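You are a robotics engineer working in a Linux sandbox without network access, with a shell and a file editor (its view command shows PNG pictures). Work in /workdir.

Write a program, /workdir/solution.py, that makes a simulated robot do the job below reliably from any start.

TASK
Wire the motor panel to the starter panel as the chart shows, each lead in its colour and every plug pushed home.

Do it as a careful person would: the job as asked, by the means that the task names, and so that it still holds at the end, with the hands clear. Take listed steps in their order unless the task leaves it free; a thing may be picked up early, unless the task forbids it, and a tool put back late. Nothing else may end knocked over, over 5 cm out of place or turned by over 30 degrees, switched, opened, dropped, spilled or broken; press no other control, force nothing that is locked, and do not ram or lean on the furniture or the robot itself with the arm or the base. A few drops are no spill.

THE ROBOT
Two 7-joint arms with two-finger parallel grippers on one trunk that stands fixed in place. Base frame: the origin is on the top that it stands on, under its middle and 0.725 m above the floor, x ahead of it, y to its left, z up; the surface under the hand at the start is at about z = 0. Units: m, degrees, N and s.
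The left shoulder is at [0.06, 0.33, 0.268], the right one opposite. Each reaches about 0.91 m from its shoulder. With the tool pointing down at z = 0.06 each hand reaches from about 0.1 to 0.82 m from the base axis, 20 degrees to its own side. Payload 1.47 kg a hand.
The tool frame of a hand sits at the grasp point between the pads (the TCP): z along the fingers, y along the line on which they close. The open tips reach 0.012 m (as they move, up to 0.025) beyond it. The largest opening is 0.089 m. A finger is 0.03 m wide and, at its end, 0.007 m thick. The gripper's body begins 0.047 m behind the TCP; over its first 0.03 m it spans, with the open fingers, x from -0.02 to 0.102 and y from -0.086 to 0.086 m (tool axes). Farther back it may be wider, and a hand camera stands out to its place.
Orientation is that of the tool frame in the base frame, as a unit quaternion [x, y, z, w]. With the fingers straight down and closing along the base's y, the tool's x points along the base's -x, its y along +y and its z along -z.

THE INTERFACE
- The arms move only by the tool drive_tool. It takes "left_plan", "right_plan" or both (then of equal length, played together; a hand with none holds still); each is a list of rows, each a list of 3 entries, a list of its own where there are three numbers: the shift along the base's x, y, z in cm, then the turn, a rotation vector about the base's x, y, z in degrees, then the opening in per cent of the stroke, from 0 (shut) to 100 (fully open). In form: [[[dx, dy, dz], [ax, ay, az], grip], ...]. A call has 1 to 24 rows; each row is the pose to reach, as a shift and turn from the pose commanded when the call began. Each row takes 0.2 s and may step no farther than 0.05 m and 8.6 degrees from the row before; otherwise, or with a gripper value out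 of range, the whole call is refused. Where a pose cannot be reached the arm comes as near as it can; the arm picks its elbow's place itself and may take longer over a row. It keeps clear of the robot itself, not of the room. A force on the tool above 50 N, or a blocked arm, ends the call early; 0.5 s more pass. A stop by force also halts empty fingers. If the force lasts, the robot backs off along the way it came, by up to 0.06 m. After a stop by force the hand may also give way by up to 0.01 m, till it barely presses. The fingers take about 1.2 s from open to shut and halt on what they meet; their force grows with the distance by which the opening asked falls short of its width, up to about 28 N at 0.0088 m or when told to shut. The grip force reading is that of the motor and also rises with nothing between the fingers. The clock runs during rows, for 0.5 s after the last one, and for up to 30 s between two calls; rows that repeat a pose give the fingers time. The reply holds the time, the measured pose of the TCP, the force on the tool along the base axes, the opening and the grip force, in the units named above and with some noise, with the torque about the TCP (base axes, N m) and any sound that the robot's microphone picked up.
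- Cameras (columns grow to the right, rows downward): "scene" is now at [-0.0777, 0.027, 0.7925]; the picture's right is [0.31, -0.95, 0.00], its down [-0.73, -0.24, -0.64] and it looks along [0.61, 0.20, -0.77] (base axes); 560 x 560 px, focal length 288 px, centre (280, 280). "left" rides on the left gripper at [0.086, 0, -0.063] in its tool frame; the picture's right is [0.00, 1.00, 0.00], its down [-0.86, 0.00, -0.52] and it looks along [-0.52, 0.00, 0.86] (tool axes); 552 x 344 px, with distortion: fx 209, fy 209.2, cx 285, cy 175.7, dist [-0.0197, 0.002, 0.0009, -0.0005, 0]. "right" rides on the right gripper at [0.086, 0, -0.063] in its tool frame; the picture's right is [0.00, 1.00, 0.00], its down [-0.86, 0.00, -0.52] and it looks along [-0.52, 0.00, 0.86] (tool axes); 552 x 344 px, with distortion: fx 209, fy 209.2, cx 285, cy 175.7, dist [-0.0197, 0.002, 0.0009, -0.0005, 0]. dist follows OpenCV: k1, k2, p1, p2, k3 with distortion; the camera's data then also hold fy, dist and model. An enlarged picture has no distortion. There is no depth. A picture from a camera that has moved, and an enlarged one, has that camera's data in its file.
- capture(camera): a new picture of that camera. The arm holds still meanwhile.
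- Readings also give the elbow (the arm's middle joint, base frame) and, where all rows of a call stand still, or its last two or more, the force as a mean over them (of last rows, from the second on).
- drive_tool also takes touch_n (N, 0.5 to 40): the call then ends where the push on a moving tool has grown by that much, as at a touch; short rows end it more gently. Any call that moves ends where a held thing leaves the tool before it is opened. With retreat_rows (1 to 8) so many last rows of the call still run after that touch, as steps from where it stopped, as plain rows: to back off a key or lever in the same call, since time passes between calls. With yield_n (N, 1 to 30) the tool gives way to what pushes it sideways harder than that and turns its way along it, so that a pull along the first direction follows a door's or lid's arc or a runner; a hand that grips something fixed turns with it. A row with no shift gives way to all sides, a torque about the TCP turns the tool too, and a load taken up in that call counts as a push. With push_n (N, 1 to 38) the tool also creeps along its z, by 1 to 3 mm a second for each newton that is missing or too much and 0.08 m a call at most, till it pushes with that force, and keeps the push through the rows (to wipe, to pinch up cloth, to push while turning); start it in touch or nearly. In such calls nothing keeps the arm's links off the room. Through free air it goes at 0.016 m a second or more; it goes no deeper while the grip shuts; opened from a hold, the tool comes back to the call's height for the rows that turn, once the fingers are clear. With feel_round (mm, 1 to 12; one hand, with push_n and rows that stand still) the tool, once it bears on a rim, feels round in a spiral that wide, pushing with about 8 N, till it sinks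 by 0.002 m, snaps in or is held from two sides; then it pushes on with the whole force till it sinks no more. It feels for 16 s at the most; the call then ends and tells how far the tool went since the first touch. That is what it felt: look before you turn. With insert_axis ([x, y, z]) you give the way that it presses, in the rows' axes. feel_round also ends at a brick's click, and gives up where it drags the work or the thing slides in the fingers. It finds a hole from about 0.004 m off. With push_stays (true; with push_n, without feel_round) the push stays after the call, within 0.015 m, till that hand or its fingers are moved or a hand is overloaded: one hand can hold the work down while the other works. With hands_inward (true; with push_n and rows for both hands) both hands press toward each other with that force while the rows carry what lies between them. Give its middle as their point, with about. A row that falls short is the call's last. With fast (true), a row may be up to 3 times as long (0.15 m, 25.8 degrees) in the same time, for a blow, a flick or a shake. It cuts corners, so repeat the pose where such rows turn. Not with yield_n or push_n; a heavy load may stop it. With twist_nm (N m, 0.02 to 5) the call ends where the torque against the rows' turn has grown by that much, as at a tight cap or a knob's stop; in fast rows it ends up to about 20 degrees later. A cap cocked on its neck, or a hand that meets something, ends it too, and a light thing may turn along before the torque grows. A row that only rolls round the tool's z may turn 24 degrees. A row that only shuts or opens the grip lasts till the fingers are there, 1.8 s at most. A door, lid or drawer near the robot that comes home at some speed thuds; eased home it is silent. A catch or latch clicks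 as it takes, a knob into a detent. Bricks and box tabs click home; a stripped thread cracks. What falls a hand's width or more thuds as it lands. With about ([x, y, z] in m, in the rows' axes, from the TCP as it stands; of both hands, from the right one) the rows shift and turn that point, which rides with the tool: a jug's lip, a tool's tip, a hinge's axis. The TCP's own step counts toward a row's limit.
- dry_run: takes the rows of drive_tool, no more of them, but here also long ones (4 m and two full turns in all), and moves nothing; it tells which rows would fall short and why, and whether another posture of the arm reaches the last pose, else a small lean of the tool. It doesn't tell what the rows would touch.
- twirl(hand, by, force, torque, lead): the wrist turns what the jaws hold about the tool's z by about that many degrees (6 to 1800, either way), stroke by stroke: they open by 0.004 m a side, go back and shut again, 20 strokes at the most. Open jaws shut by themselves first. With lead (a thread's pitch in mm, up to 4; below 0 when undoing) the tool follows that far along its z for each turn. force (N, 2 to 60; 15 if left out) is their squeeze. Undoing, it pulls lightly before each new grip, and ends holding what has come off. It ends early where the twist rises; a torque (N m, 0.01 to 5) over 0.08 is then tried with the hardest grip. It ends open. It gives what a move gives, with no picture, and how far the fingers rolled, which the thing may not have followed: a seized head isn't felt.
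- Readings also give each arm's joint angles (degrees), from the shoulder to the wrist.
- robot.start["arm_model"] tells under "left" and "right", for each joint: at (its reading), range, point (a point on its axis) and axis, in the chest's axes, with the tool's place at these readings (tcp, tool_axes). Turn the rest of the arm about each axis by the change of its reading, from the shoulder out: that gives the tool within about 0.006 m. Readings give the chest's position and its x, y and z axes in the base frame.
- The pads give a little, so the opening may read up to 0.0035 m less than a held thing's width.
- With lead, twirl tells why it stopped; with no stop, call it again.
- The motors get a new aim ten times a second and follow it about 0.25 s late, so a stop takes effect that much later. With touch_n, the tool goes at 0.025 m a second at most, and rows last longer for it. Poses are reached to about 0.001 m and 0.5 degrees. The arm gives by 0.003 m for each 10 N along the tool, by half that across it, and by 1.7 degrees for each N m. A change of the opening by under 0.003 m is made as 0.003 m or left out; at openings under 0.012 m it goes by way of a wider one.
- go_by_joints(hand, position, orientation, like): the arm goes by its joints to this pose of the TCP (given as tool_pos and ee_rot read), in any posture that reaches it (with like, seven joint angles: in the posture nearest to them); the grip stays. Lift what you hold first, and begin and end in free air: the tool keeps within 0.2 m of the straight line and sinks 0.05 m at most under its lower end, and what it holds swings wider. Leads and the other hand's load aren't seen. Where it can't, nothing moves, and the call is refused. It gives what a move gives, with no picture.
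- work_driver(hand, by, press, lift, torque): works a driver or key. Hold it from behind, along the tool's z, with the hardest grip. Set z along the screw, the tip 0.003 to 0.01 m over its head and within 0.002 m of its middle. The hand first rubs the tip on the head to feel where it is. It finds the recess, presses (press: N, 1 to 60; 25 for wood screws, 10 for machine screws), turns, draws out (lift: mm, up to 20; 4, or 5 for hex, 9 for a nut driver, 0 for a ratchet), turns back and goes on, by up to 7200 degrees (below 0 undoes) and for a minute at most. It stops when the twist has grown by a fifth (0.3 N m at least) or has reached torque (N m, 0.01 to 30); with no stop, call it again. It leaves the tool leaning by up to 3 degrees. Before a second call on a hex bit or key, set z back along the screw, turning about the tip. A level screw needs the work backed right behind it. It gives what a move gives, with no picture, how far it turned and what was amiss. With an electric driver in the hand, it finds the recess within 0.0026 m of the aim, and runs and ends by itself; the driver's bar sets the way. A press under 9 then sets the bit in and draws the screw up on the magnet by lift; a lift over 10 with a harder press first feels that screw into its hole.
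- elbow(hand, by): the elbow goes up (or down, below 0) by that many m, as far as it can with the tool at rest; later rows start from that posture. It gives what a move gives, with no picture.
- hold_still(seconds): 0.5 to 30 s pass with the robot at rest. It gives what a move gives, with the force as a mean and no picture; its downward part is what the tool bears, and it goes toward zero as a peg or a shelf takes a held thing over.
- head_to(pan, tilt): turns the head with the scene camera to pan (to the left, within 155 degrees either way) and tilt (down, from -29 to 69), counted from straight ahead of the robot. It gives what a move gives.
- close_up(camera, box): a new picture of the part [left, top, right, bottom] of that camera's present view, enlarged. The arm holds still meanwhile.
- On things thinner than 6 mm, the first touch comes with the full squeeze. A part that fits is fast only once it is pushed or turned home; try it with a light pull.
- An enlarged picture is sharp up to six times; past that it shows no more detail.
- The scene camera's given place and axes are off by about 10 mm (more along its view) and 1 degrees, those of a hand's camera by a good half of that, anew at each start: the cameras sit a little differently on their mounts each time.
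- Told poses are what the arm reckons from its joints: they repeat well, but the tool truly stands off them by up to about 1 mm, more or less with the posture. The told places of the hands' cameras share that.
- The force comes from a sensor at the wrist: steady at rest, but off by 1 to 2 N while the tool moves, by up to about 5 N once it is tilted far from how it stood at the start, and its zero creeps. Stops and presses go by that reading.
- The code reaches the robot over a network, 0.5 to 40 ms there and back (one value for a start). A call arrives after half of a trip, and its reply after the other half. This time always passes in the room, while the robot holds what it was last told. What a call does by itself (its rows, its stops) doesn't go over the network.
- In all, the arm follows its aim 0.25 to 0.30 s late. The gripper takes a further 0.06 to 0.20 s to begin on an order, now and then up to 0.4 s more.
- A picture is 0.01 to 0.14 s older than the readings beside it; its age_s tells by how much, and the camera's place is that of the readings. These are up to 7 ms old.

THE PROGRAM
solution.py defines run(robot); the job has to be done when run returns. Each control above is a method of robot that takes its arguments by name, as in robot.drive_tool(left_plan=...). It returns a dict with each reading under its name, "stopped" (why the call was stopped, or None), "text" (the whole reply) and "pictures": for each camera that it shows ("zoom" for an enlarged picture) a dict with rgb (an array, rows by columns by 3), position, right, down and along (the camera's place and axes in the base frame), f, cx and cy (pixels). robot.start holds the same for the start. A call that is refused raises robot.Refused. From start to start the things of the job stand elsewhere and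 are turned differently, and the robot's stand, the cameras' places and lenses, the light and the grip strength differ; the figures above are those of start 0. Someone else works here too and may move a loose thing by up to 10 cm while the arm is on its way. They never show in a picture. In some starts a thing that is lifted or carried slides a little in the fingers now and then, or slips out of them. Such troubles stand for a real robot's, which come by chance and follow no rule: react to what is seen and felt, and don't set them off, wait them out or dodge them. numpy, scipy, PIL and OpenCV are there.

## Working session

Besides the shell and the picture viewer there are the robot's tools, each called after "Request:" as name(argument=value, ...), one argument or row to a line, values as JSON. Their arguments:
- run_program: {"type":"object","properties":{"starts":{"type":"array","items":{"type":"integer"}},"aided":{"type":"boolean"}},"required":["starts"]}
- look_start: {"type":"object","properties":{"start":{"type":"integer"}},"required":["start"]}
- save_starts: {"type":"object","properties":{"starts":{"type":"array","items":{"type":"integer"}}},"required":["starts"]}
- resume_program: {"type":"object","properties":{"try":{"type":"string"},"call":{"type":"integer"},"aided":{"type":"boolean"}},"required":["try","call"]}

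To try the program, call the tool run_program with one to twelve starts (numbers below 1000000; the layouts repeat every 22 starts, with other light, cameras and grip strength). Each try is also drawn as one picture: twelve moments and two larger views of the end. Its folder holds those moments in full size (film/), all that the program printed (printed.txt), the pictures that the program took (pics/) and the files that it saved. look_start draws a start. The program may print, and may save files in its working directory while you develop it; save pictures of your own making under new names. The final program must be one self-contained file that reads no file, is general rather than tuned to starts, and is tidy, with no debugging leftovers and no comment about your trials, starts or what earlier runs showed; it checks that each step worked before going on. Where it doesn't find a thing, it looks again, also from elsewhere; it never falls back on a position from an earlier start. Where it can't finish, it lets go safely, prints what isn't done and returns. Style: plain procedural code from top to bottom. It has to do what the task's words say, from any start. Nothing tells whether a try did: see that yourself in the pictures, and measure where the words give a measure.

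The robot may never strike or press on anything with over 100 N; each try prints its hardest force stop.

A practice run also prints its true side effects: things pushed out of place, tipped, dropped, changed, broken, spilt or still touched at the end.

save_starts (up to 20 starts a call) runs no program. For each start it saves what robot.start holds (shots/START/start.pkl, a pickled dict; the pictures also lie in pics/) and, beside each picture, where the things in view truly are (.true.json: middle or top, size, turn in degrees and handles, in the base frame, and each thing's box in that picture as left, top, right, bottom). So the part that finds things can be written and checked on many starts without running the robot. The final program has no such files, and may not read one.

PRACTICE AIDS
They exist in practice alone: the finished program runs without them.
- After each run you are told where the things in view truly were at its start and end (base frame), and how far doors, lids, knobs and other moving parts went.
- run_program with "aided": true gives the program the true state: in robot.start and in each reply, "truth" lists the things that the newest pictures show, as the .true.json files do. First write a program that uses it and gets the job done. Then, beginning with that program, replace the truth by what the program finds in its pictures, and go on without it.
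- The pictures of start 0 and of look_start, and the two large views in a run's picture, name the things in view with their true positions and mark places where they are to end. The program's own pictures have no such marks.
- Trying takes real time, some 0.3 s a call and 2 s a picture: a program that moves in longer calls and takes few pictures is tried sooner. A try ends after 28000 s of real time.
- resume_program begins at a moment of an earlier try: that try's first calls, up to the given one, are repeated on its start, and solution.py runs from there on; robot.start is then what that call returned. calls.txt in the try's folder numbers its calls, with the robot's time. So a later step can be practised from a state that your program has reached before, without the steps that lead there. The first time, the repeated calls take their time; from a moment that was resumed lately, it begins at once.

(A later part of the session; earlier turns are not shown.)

```bash
cd /workdir; cat src/p1_cam.py src/p2_sock.py src/p3_leads.py
```

```text
# ---------------------------------------------------------------- cameras

def unit(v):
    return np.asarray(v, float) / np.linalg.norm(v)


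def camera(pic, mount):
    """A picture's camera, corrected by the mount's error (turn and shift in the camera's own axes)."""
    told = np.array([pic['right'], pic['down'], pic['along']], float)
    return {'axes': Rot.from_rotvec(mount[:3]).as_matrix() @ told,
            'at': np.array(pic['position'], float) + mount[3:] @ told,
            'K': np.array([[pic['f'], 0, pic['cx']], [0, pic.get('fy', pic['f']), pic['cy']], [0, 0, 1.0]]),
            'dist': np.array(pic.get('dist', np.zeros(5)), float),
            'rgb': pic['rgb']}


def project(cam, points):
    q = (np.asarray(points, float) - cam['at']) @ cam['axes'].T
    depth = np.maximum(q[..., 2], 1e-4)
    x, y = np.clip(q[..., 0] / depth, -3, 3), np.clip(q[..., 1] / depth, -3, 3)
    k1, k2, p1, p2, k3 = cam['dist']
    r2 = x * x + y * y
    radial = 1 + r2 * (k1 + r2 * (k2 + r2 * k3))
    u = x * radial + 2 * p1 * x * y + p2 * (r2 + 2 * x * x)
    v = y * radial + 2 * p2 * x * y + p1 * (r2 + 2 * y * y)
    K = cam['K']
    return np.stack([K[0, 0] * u + K[0, 2], K[1, 1] * v + K[1, 2]], -1)


def on_plane(cam, pixels, point, normal):
    """Where the rays through these pixels meet a plane."""
    flat = cv2.undistortPoints(np.reshape(pixels, (-1, 1, 2)).astype(float), cam['K'], cam['dist']).reshape(-1, 2)
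    rays = np.c_[flat, np.ones(len(flat))] @ cam['axes']
    hits = cam['at'] + rays * (np.dot(point - cam['at'], normal) / (rays @ normal))[:, None]
    return hits.reshape(np.shape(pixels)[:-1] + (3,))


def grid(corner, across, down, width, height):
    """Points of a plane, one for each pixel of a picture of that plane."""
    return corner + np.arange(width)[None, :, None] * across + np.arange(height)[:, None, None] * down


def sample(cam, points, image=None):
    """The picture (or an image of its size) at these points, and which of them are in view."""
    image = cam['rgb'] if image is None else image
    uv = project(cam, points).astype(np.float32)
    seen = (uv >= 0).all(-1) & (uv[..., 0] <= image.shape[1] - 1) & (uv[..., 1] <= image.shape[0] - 1)
    return cv2.remap(image.astype(np.float32), uv[..., 0], uv[..., 1], cv2.INTER_LINEAR,
                     borderMode=cv2.BORDER_REPLICATE), seen


# ---------------------------------------------------------------- panels and chart

def find_socket_rows(cam):
    """Rows of seven evenly spaced round sockets, as points at the sockets' height."""
    red = cv2.GaussianBlur(cam['rgb'][..., 0], (0, 0), 0.8)
    plate = cv2.morphologyEx(red, cv2.MORPH_CLOSE, np.ones((19, 19), np.uint8))
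    spots = []
    for level in (0.5, 0.6, 0.7):
        for outline in cv2.findContours((red < level * plate).astype(np.uint8), cv2.RETR_LIST, cv2.CHAIN_APPROX_NONE)[0]:
            area = cv2.contourArea(outline)
            if len(outline) < 12 or not 30 < area < 500:
                continue
            middle, (a, b), _ = cv2.fitEllipse(outline)
            if min(a, b) > 0.45 * max(a, b) and abs(area / (np.pi * a * b / 4) - 1) < 0.06:
                spot = on_plane(cam, np.array(middle), SOCKET_Z * UP, UP)
                if all(np.linalg.norm(spot - other) > 0.01 for other in spots):
                    spots.append(spot)
    spots, rows = np.reshape(spots, (-1, 3)), []
    for first in spots:
        for last in spots:
            if abs(np.linalg.norm(last - first) - 6 * PITCH) < 0.025 and np.cross(last - first, cam['at'] - first)[2] > 0:
                row = np.linspace(first, last, 7)
                miss = np.linalg.norm(row[:, None] - spots, axis=2).min(1)
                if (miss < 0.004).sum() >= 6:
                    rows.append((np.minimum(miss, 0.01).sum(), row))
    kept = []
    for _, row in sorted(rows, key=lambda item: item[0]):
        if all(np.linalg.norm(row[3] - other[3]) > 6 * PITCH for other in kept):
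            kept.append(row)
    return sorted(kept, key=lambda row: row[3, 0])


def panel_axes(panel):
    """Unit vectors along a panel's row of sockets and out of its face; a panel is (x, y, z, yaw, pitch)."""
    along = np.array([np.cos(panel[3]), np.sin(panel[3]), 0])
    return along, np.cross(UP, along)


def panel_sockets(panel):
    return panel[:3] + np.arange(-3, 4)[:, None] * panel[4] * panel_axes(panel)[0]


def socket_pixel(cam, guess, along, out):
    """The pixel of a socket's middle, from a circle fitted to its rim; None unless the whole rim shows."""
    step, half = 0.00025, 80
    patch, seen = sample(cam, grid(guess - half * step * (along + UP), step * along, step * UP, 2 * half + 1, 2 * half + 1))
    red = cv2.GaussianBlur(patch[..., 0], (0, 0), 1.5)
    disc = cv2.circle(np.zeros((81, 81), np.float32), (40, 40), 38, 1.0, -1)
    match = cv2.matchTemplate(-red, disc, cv2.TM_CCOEFF_NORMED)
    middle = np.array(cv2.minMaxLoc(match)[3], float) + 40
    turn = np.linspace(0, 2 * np.pi, 48, endpoint=False)
    spokes, radii = np.c_[np.cos(turn), np.sin(turn)], np.arange(26, 53.0)
    for _ in range(2):
        at = (middle + spokes[:, None] * radii[None, :, None]).astype(np.float32)
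        lines = cv2.remap(red, at[..., 0], at[..., 1], cv2.INTER_LINEAR, borderMode=cv2.BORDER_REPLICATE)
        inner, outer = np.median(lines[:, :3]), np.median(lines[:, -5:])
        if outer < 1.4 * inner + 5:
            return None
        rim = radii[0] + np.clip((outer - lines - 0.2 * (outer - inner)) / (0.6 * (outer - inner)), 0, 1).sum(1)
        model = np.c_[spokes, np.ones(48), np.cos(2 * turn), np.sin(2 * turn)]
        fit = np.linalg.lstsq(model, rim, rcond=None)[0]
        middle = middle + fit[:2]
    inside = cv2.circle(np.zeros(seen.shape, np.uint8), tuple(int(v) for v in middle), 48, 1, -1) > 0
    if np.std(rim - model @ fit) > 1.5 or abs(fit[2] - 39) > 6 or not seen[inside].all():
        return None
    return project(cam, guess + (middle[0] - half) * step * along + (middle[1] - half) * step * UP)


def calibrate(pics, panels, mount):
    """Fits the hand camera's mount and both panels to the sockets seen from several sides."""
    for _ in range(3):
        sights = []
        for pic in pics:
            cam, found = camera(pic, mount), {}
            for n, panel in enumerate(panels):
                along, out = panel_axes(panel)
                for k, guess in enumerate(panel_sockets(panel)):
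                    if np.linalg.norm(guess - cam['at']) < 0.42 and unit(cam['at'] - guess) @ out > 0.5:
                        pixel = socket_pixel(cam, guess, along, out)
                        if pixel is not None:
                            found[7 * n + k] = pixel
            if len(found) >= 3:
                sights.append((pic, list(found), np.array(list(found.values()))))

        def misses(x):
            sockets = np.vstack([panel_sockets(x[6:11]), panel_sockets(x[11:16])])
            slack = x[16:].reshape(-1, 6)
            parts = [(project(camera(pic, x[:6] + own), sockets[which]) - pixels).ravel() / 0.15
                     for (pic, which, pixels), own in zip(sights, slack)]
            return np.concatenate(parts + [x[:3] / 0.012, x[3:6] / 0.006, slack[:, :3].ravel() / 0.0008,
                                           slack[:, 3:].ravel() / 0.0003, (x[[8, 13]] - SOCKET_Z) / 0.002])

        fit = least_squares(misses, np.r_[mount, panels[0], panels[1], np.zeros(6 * len(sights))],
                            loss='soft_l1', f_scale=2, x_scale=0.001)
        mount, panels = fit.x[:6], [fit.x[6:11], fit.x[11:16]]
    count = sum(len(which) for _, which, _ in sights)
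    return mount, panels, count, 0.15 * np.median(np.abs(fit.fun[:2 * count])) if count else np.inf


# ---------------------------------------------------------------- leads on the table

def ramp(value, low, high):
    return np.clip((value - low) / (high - low), 0, 1)


def panel_corners(panel, margin=0.0):
    along, out = panel_axes(panel)
    foot = panel[:3] * [1, 1, 0]
    return np.array([foot + a * (PANEL_HALF + margin) * along + b * out + c * UP for a in (-1, 1)
                     for b in (margin, -PANEL_DEPTH - margin) for c in (0, PANEL_TOP + margin)])


def colour_shares(ratio):
    """For colours given as ratios to a neutral ground's: how much each belongs to each of the leads' colours."""
    red, green, blue = np.moveaxis(ratio, -1, 0)
    hue = np.degrees(np.arctan2(np.sqrt(3) * (green - blue), 2 * red - green - blue))
    spread, light = np.ptp(ratio, axis=-1), np.log(ratio.mean(-1))
    fullness = spread / ratio.max(-1)
    vivid = ramp(spread, 0.25, 0.5)
    return {'red': vivid * ((hue > -25) & (hue <= 8)),
            'brown': ramp(spread, 0.13, 0.26) * ((hue > 8) & (hue <= 34)),
            'yellow': vivid * ((hue > 34) & (hue <= 80)),
            'green': ramp(spread, 0.2, 0.4) * ((hue > 80) & (hue <= 170)),
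            'blue': vivid * ramp(fullness, 0.15, 0.25) * ((hue > -170) & (hue <= -100)),
            'grey': (1 - ramp(fullness, 0.18, 0.26)) * ramp(light + np.clip(blue - red, -0.1, 0.1), 0.17, 0.32),
            'black': (1 - ramp(spread, 0.13, 0.22)) * ramp(2 * np.clip(np.log(blue / red), 0, 0.1) - light, 0.2, 0.5)}


def table_view(cam, panels, middle, half_x, half_y, step):
    """The level plane round a point seen from straight above, with a map of each lead colour; columns run along +x, rows along -y."""
    corner = np.add(middle, [-half_x, half_y, 0])
    points = grid(corner, np.array([step, 0, 0]), np.array([0, -step, 0]), int(2 * half_x / step), int(2 * half_y / step))
    rgb, seen = sample(cam, points)
    hidden = np.zeros(cam['rgb'].shape[:2], np.uint8)
    for panel in panels:
        cv2.fillConvexPoly(hidden, cv2.convexHull(project(cam, panel_corners(panel, 0.003)).astype(np.int32)), 1)
    seen &= (sample(cam, points, hidden)[0] == 0) & (np.linalg.norm((points - SHOULDER)[..., :2], axis=2) > 0.085)
    logs = np.log(cv2.GaussianBlur(rgb, (0, 0), 0.0005 / step) + 6)
    if seen.sum() < 500:
        seen[:] = False
        tint = np.zeros_like(logs)
    else:
        cast = logs - logs.mean(2, keepdims=True)
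        bare = seen & (np.linalg.norm(cast - np.median(cast[seen], 0), axis=2) < 0.14)
        bare = cv2.erode(bare.astype(np.uint8), np.ones((3, 3), np.uint8)) > 0
        nearest = ndimage.distance_transform_edt(~bare, return_distances=False, return_indices=True)
        shrink = step / 0.002
        small = cv2.resize(rgb[tuple(nearest)], None, fx=shrink, fy=shrink, interpolation=cv2.INTER_AREA)
        ground = cv2.GaussianBlur(cv2.medianBlur(small.astype(np.uint8), 31).astype(np.float32), (0, 0), 1.5)
        tint = logs - np.log(cv2.resize(ground, rgb.shape[1::-1], interpolation=cv2.INTER_LINEAR) + 6)
    maps = {name: (share * seen).astype(np.float32) for name, share in colour_shares(np.exp(tint)).items()}
    solid = sum(maps.values()) - maps['black'] * ramp(tint.mean(2), -0.9, -0.6)
    return {'corner': corner, 'step': step, 'from': cam['at'], 'rgb': rgb, 'light': tint.mean(2) * seen, 'seen': seen, 'maps': maps,
            'solid': np.minimum(solid, 1)}


def plug_axes(yaw):
    """Unit vectors toward a plug's pin and across it; at yaw 0 the pin points along -y."""
    return np.array([[np.sin(yaw), -np.cos(yaw), 0.0], [np.cos(yaw), np.sin(yaw), 0.0]])


def view_at(view, image, points):
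    """An image of a table view, read at these points; zero outside it."""
    pixels = ((np.asarray(points)[..., :2] - view['corner'][:2]) * [1, -1] / view['step']).astype(np.float32)
    return cv2.remap(image.astype(np.float32, copy=False), pixels.reshape(-1, 1, 2), None, cv2.INTER_LINEAR).reshape(pixels.shape[:-1])


def plug_parts():
    """The corners of a plug's cord, neck, body, pin and top face: along its axis, across it and upward."""
    turn = np.radians(np.arange(0, 360, 30))
    ring = np.c_[np.cos(turn), np.sin(turn)]
    square = np.array([(a * u, b * v) for u, v in ((1, 0.68), (0.68, 1)) for a in (-1, 1) for b in (-1, 1)]) * PLUG_WIDTH / 2
    return [np.array([(along, *point) for along, section in sections for point in section]) for sections in (
        ((PLUG_REAR - 0.018, 0.0022 * ring), (PLUG_REAR, 0.0022 * ring)),
        ((PLUG_REAR, 0.0043 * ring), (BODY_REAR, 0.0043 * ring)),
        ((BODY_REAR, 0.75 * square), (BODY_REAR + 0.002, square), (BODY_FRONT, square)),
        ((BODY_FRONT, 0.002 * ring), (PIN_TIP, 0.0018 * ring)),
        ((BODY_REAR + 0.002, square[5::2]), (BODY_FRONT, square[5::2])))]


def plug_picture(view, at, yaw, parts, shades):
    """How a plug would look in a table view if it lay there, with its parts in these shades."""
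    half, eye = int(0.052 / view['step']), view['from'] - at
    axes = np.array([*plug_axes(yaw), UP])
    canvas = np.zeros((4 * half + 2, 4 * half + 2), np.float32)
    for n in (0, 1, 2, 3, 4) if eye @ axes[0] > 0 else (3, 2, 1, 0, 4):
        corners = parts[n] @ axes
        flat = eye[:2] + (corners - eye)[:, :2] * eye[2] / (eye[2] - corners[:, 2:])
        pixels = 2 * (half + 0.25 + flat * [1, -1] / view['step'])
        cv2.fillConvexPoly(canvas, cv2.convexHull(np.int32(16 * pixels)), shades[n], shift=4)
    return cv2.resize(canvas, None, fx=0.5, fy=0.5, interpolation=cv2.INTER_AREA)


def detail(image, step):
    """An image without its grain and without its broad shading."""
    return cv2.GaussianBlur(image, (0, 0), 0.0007 / step) - cv2.GaussianBlur(image, (0, 0), 0.007 / step)


def has_cord(view, plug):
    """How clearly a cord runs on behind a plug."""
    rear = plug['at'] + PLUG_REAR * plug_axes(plug['yaw'])[0]
    rays = [rear - np.outer([0.018, 0.024, 0.03], plug_axes(plug['yaw'] + turn)[0]) for turn in np.linspace(-0.5, 0.5, 17)]
    return view_at(view, view['maps'][plug['colour']], np.array(rays)).mean(1).max()


def find_plugs(view, colour, yaws=EVERY_YAW):
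    """The plugs of one colour in a table view, best first; a score near 1 is a full match."""
    maps, step, parts = view['maps'], view['step'], plug_parts()
    if colour == 'black':
        others = np.minimum(sum(maps[name] for name in COLOURS if name not in ('black', 'grey')), 1)
        image, shades = np.clip(-view['light'], -0.5, 1) * (1 - others), (0.8, 0.6, 0.9, -0.5, 0.3)
    elif colour == 'grey':
        image, shades = maps[colour], (1, 1, 0.6, 0.8, 1)
    else:
        image, shades = maps[colour] - 0.5 * maps['grey'], (1, 1, 1, -0.4, 1)
    reach = int(0.018 / step)
    border = int(0.052 / step) + reach
    image = np.pad(detail(image.astype(np.float32), step), border)
    thick, plugs = cv2.GaussianBlur(maps[colour], (0, 0), 0.004 / step), []
    for _ in range(6):
        _, most, _, (column, row) = cv2.minMaxLoc(thick)
        if most < 0.45:
            break
        cv2.circle(thick, (column, row), int(0.014 / step), 0, -1)
        patch = image[row:row + 2 * border + 1, column:column + 2 * border + 1]
        spot = view['corner'] + np.array([column, -row, 0]) * step

        def match(yaw):
            picture = plug_picture(view, spot, np.radians(yaw), parts, shades)
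            pattern = detail(picture, step)
            _, fit, _, place = cv2.minMaxLoc(cv2.matchTemplate(patch, pattern, cv2.TM_CCORR) / np.linalg.norm(pattern))
            return fit, yaw, place, pattern, picture

        coarse, sightings = max(map(match, yaws), key=lambda fit: fit[0])[1], []
        for way in (coarse, coarse + 180) if yaws is EVERY_YAW else (coarse,):
            _, yaw, (left, top), pattern, picture = max(map(match, way + np.arange(-6, 7, 1.5)), key=lambda fit: fit[0])
            near = cv2.GaussianBlur(np.abs(picture), (0, 0), 0.002 / step) > 0.01
            seen = patch[top:top + len(pattern), left:left + len(pattern)][near]
            sightings.append({'colour': colour, 'at': spot + np.array([left - reach, reach - top, 0]) * step,
                              'yaw': (np.radians(yaw) + np.pi) % (2 * np.pi) - np.pi,
                              'score': seen @ unit(pattern[near]) / (np.linalg.norm(seen) + 1e-6)})
        plugs.append(max(sightings, key=lambda plug: plug['score'] + 0.2 * has_cord(view, plug)))
    return distinct(plugs)


def distinct(plugs):
    """The plugs, best first, without second sightings of the same one."""
    kept = []
    for plug in sorted(plugs, key=lambda plug: -plug['score']):
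        if not any((np.abs(plug_axes(other['yaw']) @ (plug['at'] - other['at'])) < [0.04, 0.011]).all() for other in kept):
            kept.append(plug)
    return kept


def views_at(views, images, points):
    """Images of several table views, each point read in the nearest view that shows it."""
    nearness = [view_at(view, view['seen'], points) / np.linalg.norm(points - view['from'], axis=-1) for view in views]
    return np.choose(np.argmax(nearness, 0), [view_at(view, image, points) for view, image in zip(views, images)])


def follow_cord(views, plug):
    """Points along a plug's cord to a little beyond its middle, the cord's heading at each, and how clearly it shows there."""
    ridges = [np.minimum(detail(view['maps'][plug['colour']], view['step']), 0.6) / 0.6 for view in views]
    turns = np.radians([-24, -15, -8, -3, 0, 3, 8, 15, 24])
    paths = np.array([[plug['at'] + PLUG_REAR * plug_axes(plug['yaw'])[0]]])
    headings, merit = np.array([[plug['yaw'] + np.pi / 2]]), np.zeros(1)
    for _ in range(HALF_CORD + 7):
        heading = (headings[:, -1:] + turns).ravel()
        parent = np.arange(len(heading)) // len(turns)
        step = CORD_STEP * np.c_[np.cos(heading), np.sin(heading), 0 * heading]
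        ahead = paths[parent, -1] + step
        merit = (merit[:, None] - 2 * turns ** 2).ravel() + views_at(views, ridges, np.array([ahead, ahead - step / 2])).mean(0)
        order = np.argsort(-merit)
        cells = np.round(np.c_[ahead[:, :2] / 0.0015, heading / 0.1])[order]
        kept = order[np.sort(np.unique(cells, axis=0, return_index=True)[1])[:200]]
        paths = np.concatenate([paths[parent[kept]], ahead[kept, None]], 1)
        headings, merit = np.c_[headings[parent[kept]], heading[kept]], merit[kept]
    return {'cord': paths[0], 'headings': headings[0], 'shows': np.clip(views_at(views, ridges, paths[0]), 0, 1)}


def lies_under(views, plug, other):
    """Whether the cord of another lead's plug runs over this plug's cord."""
    own, top = (ndimage.zoom(each['cord'][:HALF_CORD + 2], (4, 1), order=1) for each in (plug, other))
    crossing = own[np.linalg.norm(own[:, None] - top, axis=2).min(1) < 0.002]
    if len(crossing) == 0:
        return False
    below, above = (views_at(views, [view['maps'][each['colour']] for view in views], crossing) for each in (plug, other))
    return bool(np.any(above - below > 0.4))
```

```bash
cd /workdir/tmp; cat ins.py; head -3 ins.txt; wc -l ins.txt; grep -v -i "snap" ins.txt | head -50
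```

```text
import sys,re,glob
for run in sys.argv[1:]:
  for d in sorted(glob.glob(f'/workdir/runs/{run}')):
    L=open(d+'/log.txt').read().split('\n'); step=''
    def P(l):
        m=re.match(r'\s+([\d.]+) (\[.*?\]) \[(.*?)\] F (\[.*?\]) w (\S+)',l)
        return m and (float(m[1]),eval(m[2]),m[3],eval(m[4]),float(m[5]),l)
    for i,l in enumerate(L):
        if l.startswith('STEP'): step=(re.findall(r"\('(\w+)'",l) or ['un'])[0][:3]+' '+(re.findall(r"'socket': (\d+)",l) or [''])[0]
        if 'since the first touch' in l:
            a,b=P(L[i-1]),P(l); nx=[P(x) for x in L[i+1:i+4] if P(x)]
            went=eval(re.search(r'first touch: (\[.*?\])',l)[1]); J=eval(l[l.rindex('J ')+2:])
            push=next((x for x in nx if x[3][1]>8 or 'snap' in x[5] or 'passed' in x[5]),nx[-1])
            print(d[-9:].split('t')[-1],'%4d'%b[0],step.ljust(6),'J1 %4d'%J[0],'z0 %.1f'%(a[1][2]*1e3),'dt %.1f'%(b[0]-a[0]),'went',[round(1e3*x,1) for x in went],'y %.1f'%(b[1][1]*1e3),'ang',re.sub(r'\s+',' ',b[2]),'snap' if 'snap' in l else '','| y %.1f F %.0f'%(push[1][1]*1e3,push[3][1]),'S' if 'snap' in push[5] else '-')
0   79 bro 13 J1   14 z0 71.0 dt 3.2 went [0.3, -6.2, 0.5] y 103.5 ang -0. -1. -0.  | y 98.2 F 24 S
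0  127 bro 6  J1   59 z0 74.7 dt 3.4 went [0.4, -5.5, 0.6] y 102.2 ang -0. -1. -1.  | y 96.4 F 24 S
0  189 yel 9  J1   43 z0 70.8 dt 4.5 went [0.0, -10.2, 1.5] y 102.5 ang  0. -1. 0.  | y 97.4 F 24 S
197 ins.txt
0   79 bro 13 J1   14 z0 71.0 dt 3.2 went [0.3, -6.2, 0.5] y 103.5 ang -0. -1. -0.  | y 98.2 F 24 S
0  127 bro 6  J1   59 z0 74.7 dt 3.4 went [0.4, -5.5, 0.6] y 102.2 ang -0. -1. -1.  | y 96.4 F 24 S
0  189 yel 9  J1   43 z0 70.8 dt 4.5 went [0.0, -10.2, 1.5] y 102.5 ang  0. -1. 0.  | y 97.4 F 24 S
0  325 un 9   J1   31 z0 70.3 dt 3.9 went [-0.3, -10.2, 1.3] y 104.4 ang  0. -1. -0.  | y 99.3 F 24 S
0  357 yel 1  J1   44 z0 73.2 dt 3.9 went [0.1, -6.9, 0.8] y 102.5 ang -0. -1. -0.  | y 98.1 F 24 S
0  637 red 10 J1  166 z0 70.7 dt 4.2 went [-0.3, -9.6, 1.0] y 102.0 ang -0. -2. -0.  | y 96.0 F 24 S
0  674 red 2  J1   40 z0 70.8 dt 4.1 went [0.2, -10.8, 1.7] y 102.2 ang -0. -2. -0.  | y 98.1 F 24 S
0  862 bla 12 J1   45 z0 70.0 dt 4.1 went [0.1, -9.8, 1.1] y 103.5 ang  0. -2. -0.  | y 98.2 F 23 S
0  893 bla 5  J1  151 z0 71.5 dt 3.4 went [0.0, -10.5, 1.7] y 104.2 ang  0. -2. -1.  | y 99.4 F 25 S
0  957 gre 11 J1   -2 z0 74.0 dt 4.4 went [0.0, -10.4, 1.8] y 102.1 ang  0. -2. -0.  | y 96.8 F 23 S
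0 1016 un 11  J1    2 z0 70.7 dt 3.4 went [0.2, -6.6, 0.7] y 103.7 ang  0. -1. -1.  | y 98.5 F 24 S
0 1091 un 11  J1    7 z0 70.9 dt 3.2 went [0.6, -6.2, 0.5] y 103.6 ang -0. -1. -1.  | y 98.1 F 24 S
0 1122 gre 4  J1   13 z0 69.9 dt 3.5 went [0.1, -6.5, 0.6] y 102.1 ang -0. -1. -0.  | y 97.1 F 23 S
0 1176 gre 7  J1   -4 z0 71.7 dt 3.7 went [0.1, -9.8, 1.3] y 103.4 ang  1. -1. -1.  | y 98.0 F 24 S
0 1252 un 7   J1   -6 z0 71.6 dt 3.3 went [0.2, -6.3, 0.5] y 103.8 ang -0. -1. -0.  | y 98.3 F 25 S
0 1283 gre 0  J1    7 z0 70.2 dt 3.4 went [-0.1, -6.3, 0.4] y 103.4 ang  0. -1. -0.  | y 98.1 F 23 S
1   79 gre 7  J1    4 z0 69.3 dt 4.0 went [0.4, -6.8, 1.6] y 101.9 ang -0. -3. -1.  | y 101.5 F 23 -
1  207 un 7   J1    3 z0 70.7 dt 11.0 went [0.7, -8.7, 3.0] y 98.4 ang  0. -5. -2.  | y 99.3 F 25 -
1  266 gre 0  J1    9 z0 71.8 dt 3.2 went [-0.1, -5.9, 0.6] y 103.0 ang  0. -1. -0.  | y 98.2 F 26 S
1  364 red 10 J1    9 z0 70.8 dt 3.4 went [0.2, -6.7, 1.0] y 102.9 ang  0. -2. -0.  | y 97.6 F 25 S
1  488 un 10  J1   16 z0 70.1 dt 3.9 went [0.1, -6.9, 1.6] y 102.5 ang  0. -3. -1.  | y 102.9 F 24 -
1  571 red 2  J1   24 z0 70.8 dt 3.5 went [-0.1, -6.4, 0.8] y 103.2 ang  0. -1. 0.  | y 98.6 F 24 S
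1  757 blu 8  J1   30 z0 74.2 dt 4.8 went [-0.7, -10.1, -2.1] y 103.1 ang  1. -2. -0.  | y 96.9 F 23 S
1  828 blu 3  J1   48 z0 70.6 dt 3.4 went [0.2, -6.3, 0.6] y 102.5 ang  0. -1. -0.  | y 97.8 F 24 S
1 1022 bro 13 J1   17 z0 70.0 dt 3.9 went [-0.8, -11.5, 1.6] y 101.5 ang -0. -2. -2.  | y 97.0 F 24 S
1 1124 un 13  J1   22 z0 71.5 dt 3.6 went [0.1, -6.9, 1.1] y 102.2 ang  0. -2. -1.  | y 97.5 F 23 S
1 1225 un 13  J1   21 z0 70.6 dt 3.7 went [0.0, -10.7, 1.8] y 102.7 ang -0. -3. -1.  | y 98.1 F 24 S
1 1358 un 13  J1   25 z0 70.0 dt 4.4 went [-1.1, -10.7, 1.5] y 102.7 ang  0. -2. -1.  | y 97.8 F 24 S
1 1460 un 13  J1   27 z0 70.7 dt 3.6 went [0.1, -7.0, 1.2] y 103.1 ang -0. -2. -1.  | y 98.4 F 24 S
1 1499 bro 6  J1  150 z0 71.1 dt 3.4 went [0.4, -10.3, 1.5] y 103.5 ang  0. -1. -1.  | y 98.3 F 25 S
1 1692 bla 12 J1  174 z0 68.9 dt 3.5 went [-0.2, -10.2, 1.5] y 105.8 ang  0. -2. -2.  | y 101.1 F 24 S
1 1755 un 12  J1   27 z0 70.7 dt 3.5 went [0.0, -9.7, 1.3] y 103.2 ang -0. -2. -1.  | y 98.1 F 24 S
1 1789 bla 5  J1   50 z0 70.3 dt 4.1 went [-0.1, -10.7, 2.0] y 103.9 ang  0. -2. -0.  | y 99.4 F 24 S
11   78 bro 13 J1   14 z0 68.5 dt 4.0 went [-0.2, -10.0, 1.3] y 103.2 ang  0. -1. -0.  | y 97.6 F 24 S
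11  125 bro 6  J1   51 z0 73.2 dt 3.6 went [0.6, -7.7, 1.6] y 105.9 ang  0. -1. -0.  | y 101.4 F 24 -
11  232 gre 7  J1   51 z0 70.3 dt 5.4 went [1.2, -10.1, 3.8] y 104.7 ang -0. -2. -0.  | y 97.9 F 24 S
11  316 gre 0  J1   64 z0 71.3 dt 3.9 went [-0.3, -6.9, 0.9] y 101.4 ang  0. -2. 0.  | y 96.4 F 24 S
11  443 yel 9  J1   48 z0 69.7 dt 3.3 went [0.3, -9.7, 1.0] y 102.6 ang -0. -1. -0.  | y 97.2 F 24 S
11  530 yel 1  J1   71 z0 70.5 dt 3.8 went [-0.1, -9.9, 1.2] y 101.4 ang  0. -2. 0.  | y 96.2 F 22 S
11  872 gre 11 J1   28 z0 69.2 dt 4.8 went [0.1, -7.9, 2.6] y 101.9 ang -0. -4. -1.  | y 103.1 F 24 -
11  913 gre 4  J1   40 z0 70.8 dt 3.4 went [-0.2, -6.9, 0.6] y 103.6 ang  0. -1. 0.  | y 98.5 F 23 S
11  970 bla 12 J1   21 z0 70.8 dt 3.3 went [0.3, -6.1, 0.7] y 102.8 ang -0. -2. -0.  | y 97.5 F 24 S
11 1000 bla 5  J1   33 z0 71.4 dt 3.5 went [-0.3, -6.7, 0.8] y 103.1 ang  0. -1. 0.  | y 98.3 F 23 S
11 1107 red 10 J1   32 z0 69.3 dt 3.3 went [0.3, -6.0, 0.5] y 103.5 ang  0. -1. -1.  | y 97.8 F 24 S
11 1137 red 2  J1   49 z0 69.8 dt 4.0 went [0.1, -10.4, 1.3] y 102.9 ang  1. -1. -0.  | y 97.9 F 23 S
11 1239 blu 8  J1   38 z0 69.1 dt 3.5 went [0.1, -10.0, 1.2] y 103.5 ang  0. -1. -1.  | y 98.1 F 25 S
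11 1307 un 8   J1   46 z0 70.8 dt 3.8 went [-0.1, -9.8, 0.9] y 104.5 ang  0. -1. -0.  | y 98.8 F 24 S
11 1364 un 8   J1   55 z0 70.3 dt 3.4 went [0.2, -6.7, 0.7] y 103.5 ang -0. -1. -0.  | y 98.2 F 24 S
11 1395 blu 3  J1   92 z0 69.9 dt 3.8 went [0.4, -10.7, 1.8] y 102.0 ang  0. -2. -0.  | y 97.2 F 24 S
12   74 gre 7  J1    8 z0 69.9 dt 3.2 went [0.2, -5.9, 0.4] y 103.6 ang  0. -1. -0.  | y 97.9 F 24 S
```

```bash
cd /workdir; ls runs | tail -30; ls runs/019_start19 | head -20; cat runs/019_start19/printed.txt | head -20; cat tmp/lg.py; cat tmp/vi.py
```

```text
014_start7
015_start11
015_start12
015_start13
015_start14
015_start15
015_start16
015_start17
015_start18
015_start19
015_start20
015_start21
016_start2
017_start2
018_start11
018_start14
018_start2
018_start7
019_start0
019_start1
019_start11
019_start12
019_start14
019_start15
019_start19
019_start2
019_start20
019_start3
019_start7
019_start8
calls.txt
film
film.png
job_00023.9.pkl
job_00089.5.pkl
job_00122.6.pkl
job_00181.9.pkl
job_00213.8.pkl
job_00268.0.pkl
job_00299.1.pkl
job_00322.1.pkl
job_00348.2.pkl
job_00373.6.pkl
job_00423.8.pkl
job_00475.6.pkl
job_00538.6.pkl
job_00570.2.pkl
job_00602.9.pkl
job_00678.9.pkl
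job_00710.4.pkl
seated 14 991.9
import sys,re
# usage: lg.py run s:t0:t1 ...
for a in sys.argv[2:]:
    s,t0,t1=a.split(':'); t=0; print('==',a)
    for l in open(f'/workdir/runs/{sys.argv[1]}_start{s}/log.txt'):
        m=re.match(r'\s+([\d.]+) \[',l)
        if m: t=float(m[1])
        if float(t0)<=t<=float(t1):
            l=re.sub(r"stopped in row . \(left hand\): the force on the tool changed by as much as was asked[^\]]*",'TOUCH',l)
            l=re.sub(r"'stopped in row . \(left hand\): it sank[^\]]*",'SANK',l).replace('the left tool went since the first touch: ','')
            l=re.sub(r"left hand out of reach, approached as far as the arm can: ",'OOR ',l)
            print(re.sub(r' +',' ',l.rstrip())[:220])
import sys
from vt import listing
import cv2,numpy as np
# usage: vi.py run cols scale n s:t ...  : the n insertion close-ups from time t on, cropped
run,cols,sc,n=sys.argv[1],int(sys.argv[2]),float(sys.argv[3]),int(sys.argv[4]); ims=[]
for a in sys.argv[5:]:
    s,t=a.split(':'); L=listing(f'{run}_start{s}'); i=max(k for k,x in enumerate(L) if x[0]<float(t)-1.5)
    for tt,f in L[i:i+n]:
        im=cv2.imread(f); h,w=im.shape[:2]; im=cv2.resize(im,(552,345))[:,146:406]
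        im=np.uint8(255*(im/255.)**0.7)
        im=cv2.resize(im,None,fx=sc,fy=sc,interpolation=cv2.INTER_AREA); cv2.putText(im,'%s %d'%(s,tt),(3,14),0,0.5,(255,0,255),1); ims.append(im)
while len(ims)%cols: ims.append(ims[0]*0)
cv2.imwrite('/workdir/tmp/a.png',np.vstack([np.hstack(ims[i:i+cols]) for i in range(0,len(ims),cols)]))
```

```bash
cd /workdir/tmp; grep -v " S$" ins.txt
```

```text
1   79 gre 7  J1    4 z0 69.3 dt 4.0 went [0.4, -6.8, 1.6] y 101.9 ang -0. -3. -1.  | y 101.5 F 23 -
1  207 un 7   J1    3 z0 70.7 dt 11.0 went [0.7, -8.7, 3.0] y 98.4 ang  0. -5. -2.  | y 99.3 F 25 -
1  488 un 10  J1   16 z0 70.1 dt 3.9 went [0.1, -6.9, 1.6] y 102.5 ang  0. -3. -1.  | y 102.9 F 24 -
11  125 bro 6  J1   51 z0 73.2 dt 3.6 went [0.6, -7.7, 1.6] y 105.9 ang  0. -1. -0.  | y 101.4 F 24 -
11  872 gre 11 J1   28 z0 69.2 dt 4.8 went [0.1, -7.9, 2.6] y 101.9 ang -0. -4. -1.  | y 103.1 F 24 -
12  165 un 7   J1   13 z0 70.4 dt 4.5 went [0.2, -7.9, -0.6] y 108.1 ang  0. -2. 0.  | y 107.5 F 23 -
12  643 yel 9  J1   71 z0 71.7 dt 18.0 went [-0.7, -0.1, 0.7] y 107.7 ang  0. -0. 1.  | y 93.1 F 20 -
14   82 bro 13 J1   14 z0 70.8 dt 3.7 went [-0.2, -10.4, 1.6] y 105.2 ang  0. -3. -1.  | y 104.5 F 24 -
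14  698 blu 3  J1  105 z0 69.5 dt 3.9 went [-0.2, -10.7, 1.9] y 103.1 ang  0. -2. -0.  | y 102.7 F 24 -
15  129 bro 6  J1   57 z0 73.8 dt 8.9 went [-0.2, -11.2, -4.8] y 101.3 ang  1. -3. -1.  | y 101.4 F 25 -
15  418 yel 1  J1   62 z0 71.3 dt 6.9 went [0.3, -5.1, -5.3] y 107.8 ang  1. -1. 0.  | y 106.4 F 24 -
15  701 yel 1  J1   12 z0 74.7 dt 7.8 went [0.2, -7.8, -4.4] y 104.6 ang -0. -3. -0.  | y 104.9 F 23 -
15  874 bla 12 J1   -1 z0 69.6 dt 5.2 went [0.3, -7.9, 2.3] y 101.8 ang -0. -4. -2.  | y 102.4 F 23 -
15 1160 gre 7  J1   26 z0 69.9 dt 17.7 went [0.3, -4.8, 2.5] y 105.8 ang  0. -1. -1.  | y 105.3 F 24 -
15 1238 gre 0  J1   36 z0 69.8 dt 17.9 went [-0.4, -0.4, 0.6] y 110.8 ang  0. -0. -0.  | y 110.8 F 10 -
15 1350 un 7   J1   27 z0 70.7 dt 12.5 went [0.2, -9.8, 4.8] y 101.7 ang  0. -6. -0.  | y 103.4 F 24 -
19  657 red 10 J1   41 z0 73.3 dt 7.3 went [-0.5, -10.1, -4.5] y 102.3 ang  0. -3. -0.  | y 102.4 F 25 -
2   77 gre 7  J1   12 z0 70.8 dt 3.7 went [0.3, -6.5, 1.3] y 102.3 ang -0. -2. -1.  | y 99.1 F 23 -
2  175 blu 8  J1   14 z0 71.6 dt 4.2 went [0.2, -9.2, 1.9] y 100.7 ang  0. -3. -2.  | y 101.1 F 24 -
2  273 un 8   J1   19 z0 71.3 dt 5.6 went [0.7, -8.5, 3.0] y 102.3 ang -0. -5. -1.  | y 104.2 F 25 -
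2  655 red 2  J1   62 z0 74.4 dt 8.6 went [-0.1, -10.7, -4.0] y 102.3 ang  1. -3. -0.  | y 102.8 F 24 -
2 1540 un 11  J1   41 z0 71.6 dt 5.2 went [-1.1, -11.9, -0.2] y 102.8 ang  0. -3. -1.  | y 102.8 F 24 -
20  333 un 8   J1   12 z0 70.2 dt 5.6 went [2.0, -9.9, 2.8] y 107.0 ang  0. -2. 0.  | y 103.7 F 18 -
20  458 red 2  J1   23 z0 75.9 dt 4.8 went [2.2, -7.6, 1.8] y 107.1 ang -0. -2. 0.  | y 104.8 F 25 -
3  789 red 2  J1   14 z0 75.2 dt 7.3 went [-0.4, -3.1, 0.8] y 105.0 ang  0. -2. 0.  | y 103.5 F 23 -
3 1485 bro 13 J1  176 z0 72.2 dt 10.4 went [-0.2, -4.5, -0.1] y 104.3 ang 0. 0. 0.  | y 103.3 F 1 -
7  900 red 2  J1  136 z0 70.8 dt 3.8 went [0.4, -6.8, 0.9] y 103.0 ang -0. -2. -0.  | y 102.5 F 24 -
8   78 gre 7  J1    5 z0 75.4 dt 5.4 went [2.2, -10.3, 1.9] y 103.2 ang  0. -2. -0.  | y 100.9 F 24 -
8  892 blu 3  J1   53 z0 70.6 dt 7.0 went [1.6, -13.0, 0.1] y 98.8 ang -0. -5. 1.  | y 100.2 F 24 -
8 1437 yel 1  J1   61 z0 71.5 dt 5.5 went [3.4, -11.8, 0.6] y 100.3 ang -0. -3. -0.  | y 100.0 F 24 -
8 1575 red 10 J1   16 z0 70.5 dt 3.7 went [1.7, -12.0, 0.5] y 105.0 ang  0. -3. -0.  | y 104.9 F 24 -
```

```bash
cd /workdir/tmp; python lg.py 019 1:74:112 | cut -c1-200; python lg.py 019 11:868:900 | cut -c1-200
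```

```text
== 1:74:112
 75.2 [0.5292, 0.1204, 0.0693] [ 0. -0. 0.] F [0.1, 0.3, -0.4] w 0.0125 J [0, 23, 25, 117, -14, 42, 124]
 79.2 [0.5303, 0.1019, 0.0706] [-0. -3. -1.] F [0.1, 1.3, -0.4] w 0.0125 ['[0.0004, -0.0068, 0.0016]', SANK] J [4, 25, 24, 113, -17, 46, 128]
 80.0 [0.5302, 0.1029, 0.0691] [-0. -0. 0.] F [-0.3, 0.7, -0.9] w 0.0125 J [3, 24, 24, 115, -15, 43, 126]
 82.9 [0.5304, 0.1015, 0.0697] [ 0. -1. -0.] F [-7.3, 23.4, 7.8] w 0.0125 J [4, 25, 24, 114, -15, 45, 127]
 84.5 [0.5303, 0.1017, 0.0694] [-0. -1. 0.] F [-0.7, 2.3, -0.2] w 0.0125 J [4, 24, 24, 115, -15, 44, 126]
 85.4 [0.5304, 0.1013, 0.0692] [ 0. -0. -0.] F [-0.2, -0.1, -0.4] w 0.0215 J [3, 25, 24, 115, -14, 43, 126]
 87.0 [0.5302, 0.1267, 0.0713] [-0. -0. 0.] F [-0.1, -0.1, -0.5] w 0.0215 J [1, 22, 24, 118, -14, 42, 123]
 88.3 [0.5303, 0.1268, 0.0713] [-0. -0. 0.] F [0.0, -0.1, -0.3] w 0.0125 J [1, 22, 24, 118, -14, 42, 123]
 91.3 [0.5315, 0.1219, 0.0691] [ 1. -2. -0.] F [-4.3, 23.4, 3.2] w 0.0129 J [3, 24, 23, 116, -15, 44, 125]
 94.2 [0.5316, 0.1187, 0.0685] [ 1. -2. -1.] F [-7.4, 30.8, 6.5] w 0.0129 J [4, 24, 22, 115, -15, 45, 126]
! second push
 95.4 [0.5312, 0.1187, 0.0688] [ 0. -2. -0.] F [-0.9, 0.6, 0.6] w 0.0129 ["TOUCH] J [4, 24, 22, 116, -15, 44, 126]
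 96.6 [0.5312, 0.1188, 0.0687] [ 0. -2. -0.] F [0.1, 0.2, -0.7] w 0.0215 J [4, 24, 22, 116, -15, 44, 126]
 98.1 [0.5312, 0.119, 0.0932] [0. 0. 0.] F [0.1, -0.4, -0.2] w 0.0215 J [2, 20, 24, 116, -12, 46, 122]
 99.1 [0.5308, 0.1182, 0.1449] [-0. 0. -0.] F [-0.3, 0.4, -1.2] w 0.0215 J [1, 15, 25, 114, -8, 53, 119]
 100.8 [0.3689, 0.0194, 0.1899] [ 0. -5. 0.] F [0.0, -0.2, -0.4] w 0.0884 J [13, -1, 34, 124, -4, 61, 139]
 103.0 [0.6331, 0.0185, 0.1897] [-0. -5. -0.] F [0.0, -0.2, 0.4] w 0.0884 J [16, 45, 25, 61, -21, 81, 129]
! proud [None, None, None, None, None, None, None, 6.4, None, None, None, None, None, None]
! press 7
 106.5 [0.5301, 0.1267, 0.1451] [-0. -0. 0.] F [-0.1, -0.1, 0.0] w 0.0211 J [-3, 15, 28, 115, -9, 52, 120]
 107.2 [0.5313, 0.1272, 0.1425] [-0. 0. 0.] F [0.5, -0.2, -0.3] w 0.0211 J [-3, 15, 28, 114, -9, 52, 120]
 108.3 [0.5298, 0.1266, 0.0949] [-0. 0. -0.] F [0.4, 0.0, -0.5] w 0.0211 J [-4, 20, 29, 117, -13, 46, 123]
 110.6 [0.5302, 0.1281, 0.0708] [-0. 0. -0.] F [-0.3, 0.0, -0.6] w 0.0211 J [-3, 23, 27, 118, -15, 43, 124]
 111.9 [0.5303, 0.1281, 0.0709] [-0. 0. -0.] F [-0.3, 0.1, -0.7] w 0.0125 J [-3, 23, 27, 118, -15, 43, 124]
== 11:868:900
 872.7 [0.666, 0.1019, 0.0707] [-0. -4. -1.] F [0.2, 1.4, 0.1] w 0.0123 ['[0.0001, -0.0079, 0.0026]', SANK] J [28, 47, -9, 74, 3, 62, 110]
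 873.6 [0.6655, 0.1035, 0.0692] [-0. -0. -0.] F [0.5, -0.3, 1.5] w 0.0123 J [26, 45, -7, 79, 5, 57, 108]
 876.5 [0.6659, 0.1031, 0.0694] [ 0. -1. -0.] F [-10.7, 23.6, 9.5] w 0.0127 J [26, 46, -8, 77, 5, 58, 108]
 878.1 [0.6657, 0.1032, 0.0691] [ 0. -1. -0.] F [-2.6, 6.1, 4.1] w 0.0123 J [26, 45, -7, 79, 6, 57, 108]
 879.4 [0.6656, 0.1032, 0.0693] [-0. -0. 0.] F [0.0, 0.1, 0.2] w 0.0217 J [26, 45, -7, 79, 6, 57, 108]
 881.0 [0.6657, 0.1214, 0.0698] [-0. 1. 0.] F [0.2, -0.1, 0.2] w 0.0217 J [24, 43, -7, 82, 6, 55, 105]
 882.3 [0.6651, 0.1223, 0.0697] [-0. 1. 0.] F [-0.3, 0.2, 0.3] w 0.0123 J [24, 43, -7, 82, 6, 55, 105]
 885.2 [0.6673, 0.1197, 0.0685] [ 1. -1. -0.] F [-7.0, 23.9, 4.5] w 0.0127 J [25, 44, -8, 79, 6, 57, 107]
 888.1 [0.6664, 0.1089, 0.0672] [ 1. -2. -1.] F [-9.5, 29.3, 4.3] w 0.0127 ['heard: snap'] J [26, 46, -8, 77, 5, 59, 108]
! second push heard: snap
 889.8 [0.666, 0.1091, 0.0671] [ 0. -1. -0.] F [-1.1, 0.5, 0.8] w 0.0127 ["TOUCH] J [26, 45, -8, 78, 5, 58, 108]
 891.0 [0.6659, 0.1091, 0.067] [ 0. -1. -0.] F [0.1, 0.1, 0.1] w 0.0217 J [26, 45, -8, 78, 5, 58, 108]
 892.5 [0.6658, 0.1091, 0.0919] [ 0. 0. -0.] F [-0.6, 0.1, -0.5] w 0.0217 J [25, 42, -8, 79, 6, 59, 107]
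 893.4 [0.6659, 0.1091, 0.1451] [ 0. -0. -0.] F [0.2, 0.1, 0.0] w 0.0217 J [26, 39, -8, 75, 6, 66, 107]
 895.4 [0.4856, 0.18, 0.2759] [ -0. -16. -0.] F [-0.3, 0.0, 0.1] w 0.0887 J [37, 0, -10, 108, -15, 79, 120]
survey 1
 grey [0.5 0.289] yaw -80 s0.86/0.96 t0.0
 plan [(0.0, 'GREY'), (6, 'UN')]
STEP {'plug': ('grey', array([0.5 , 0.289]), -80), 'socket': 4}
 899.4 [0.4912, 0.287, 0.1443] [-80. -0. 0.] F [0.2, 0.2, 0.0] w 0.0207 J [30, 0, -24, 132, 0, 48, 16]
 near [(array([0.4991, 0.2891]), -80, 0.84, 0.0)]
```

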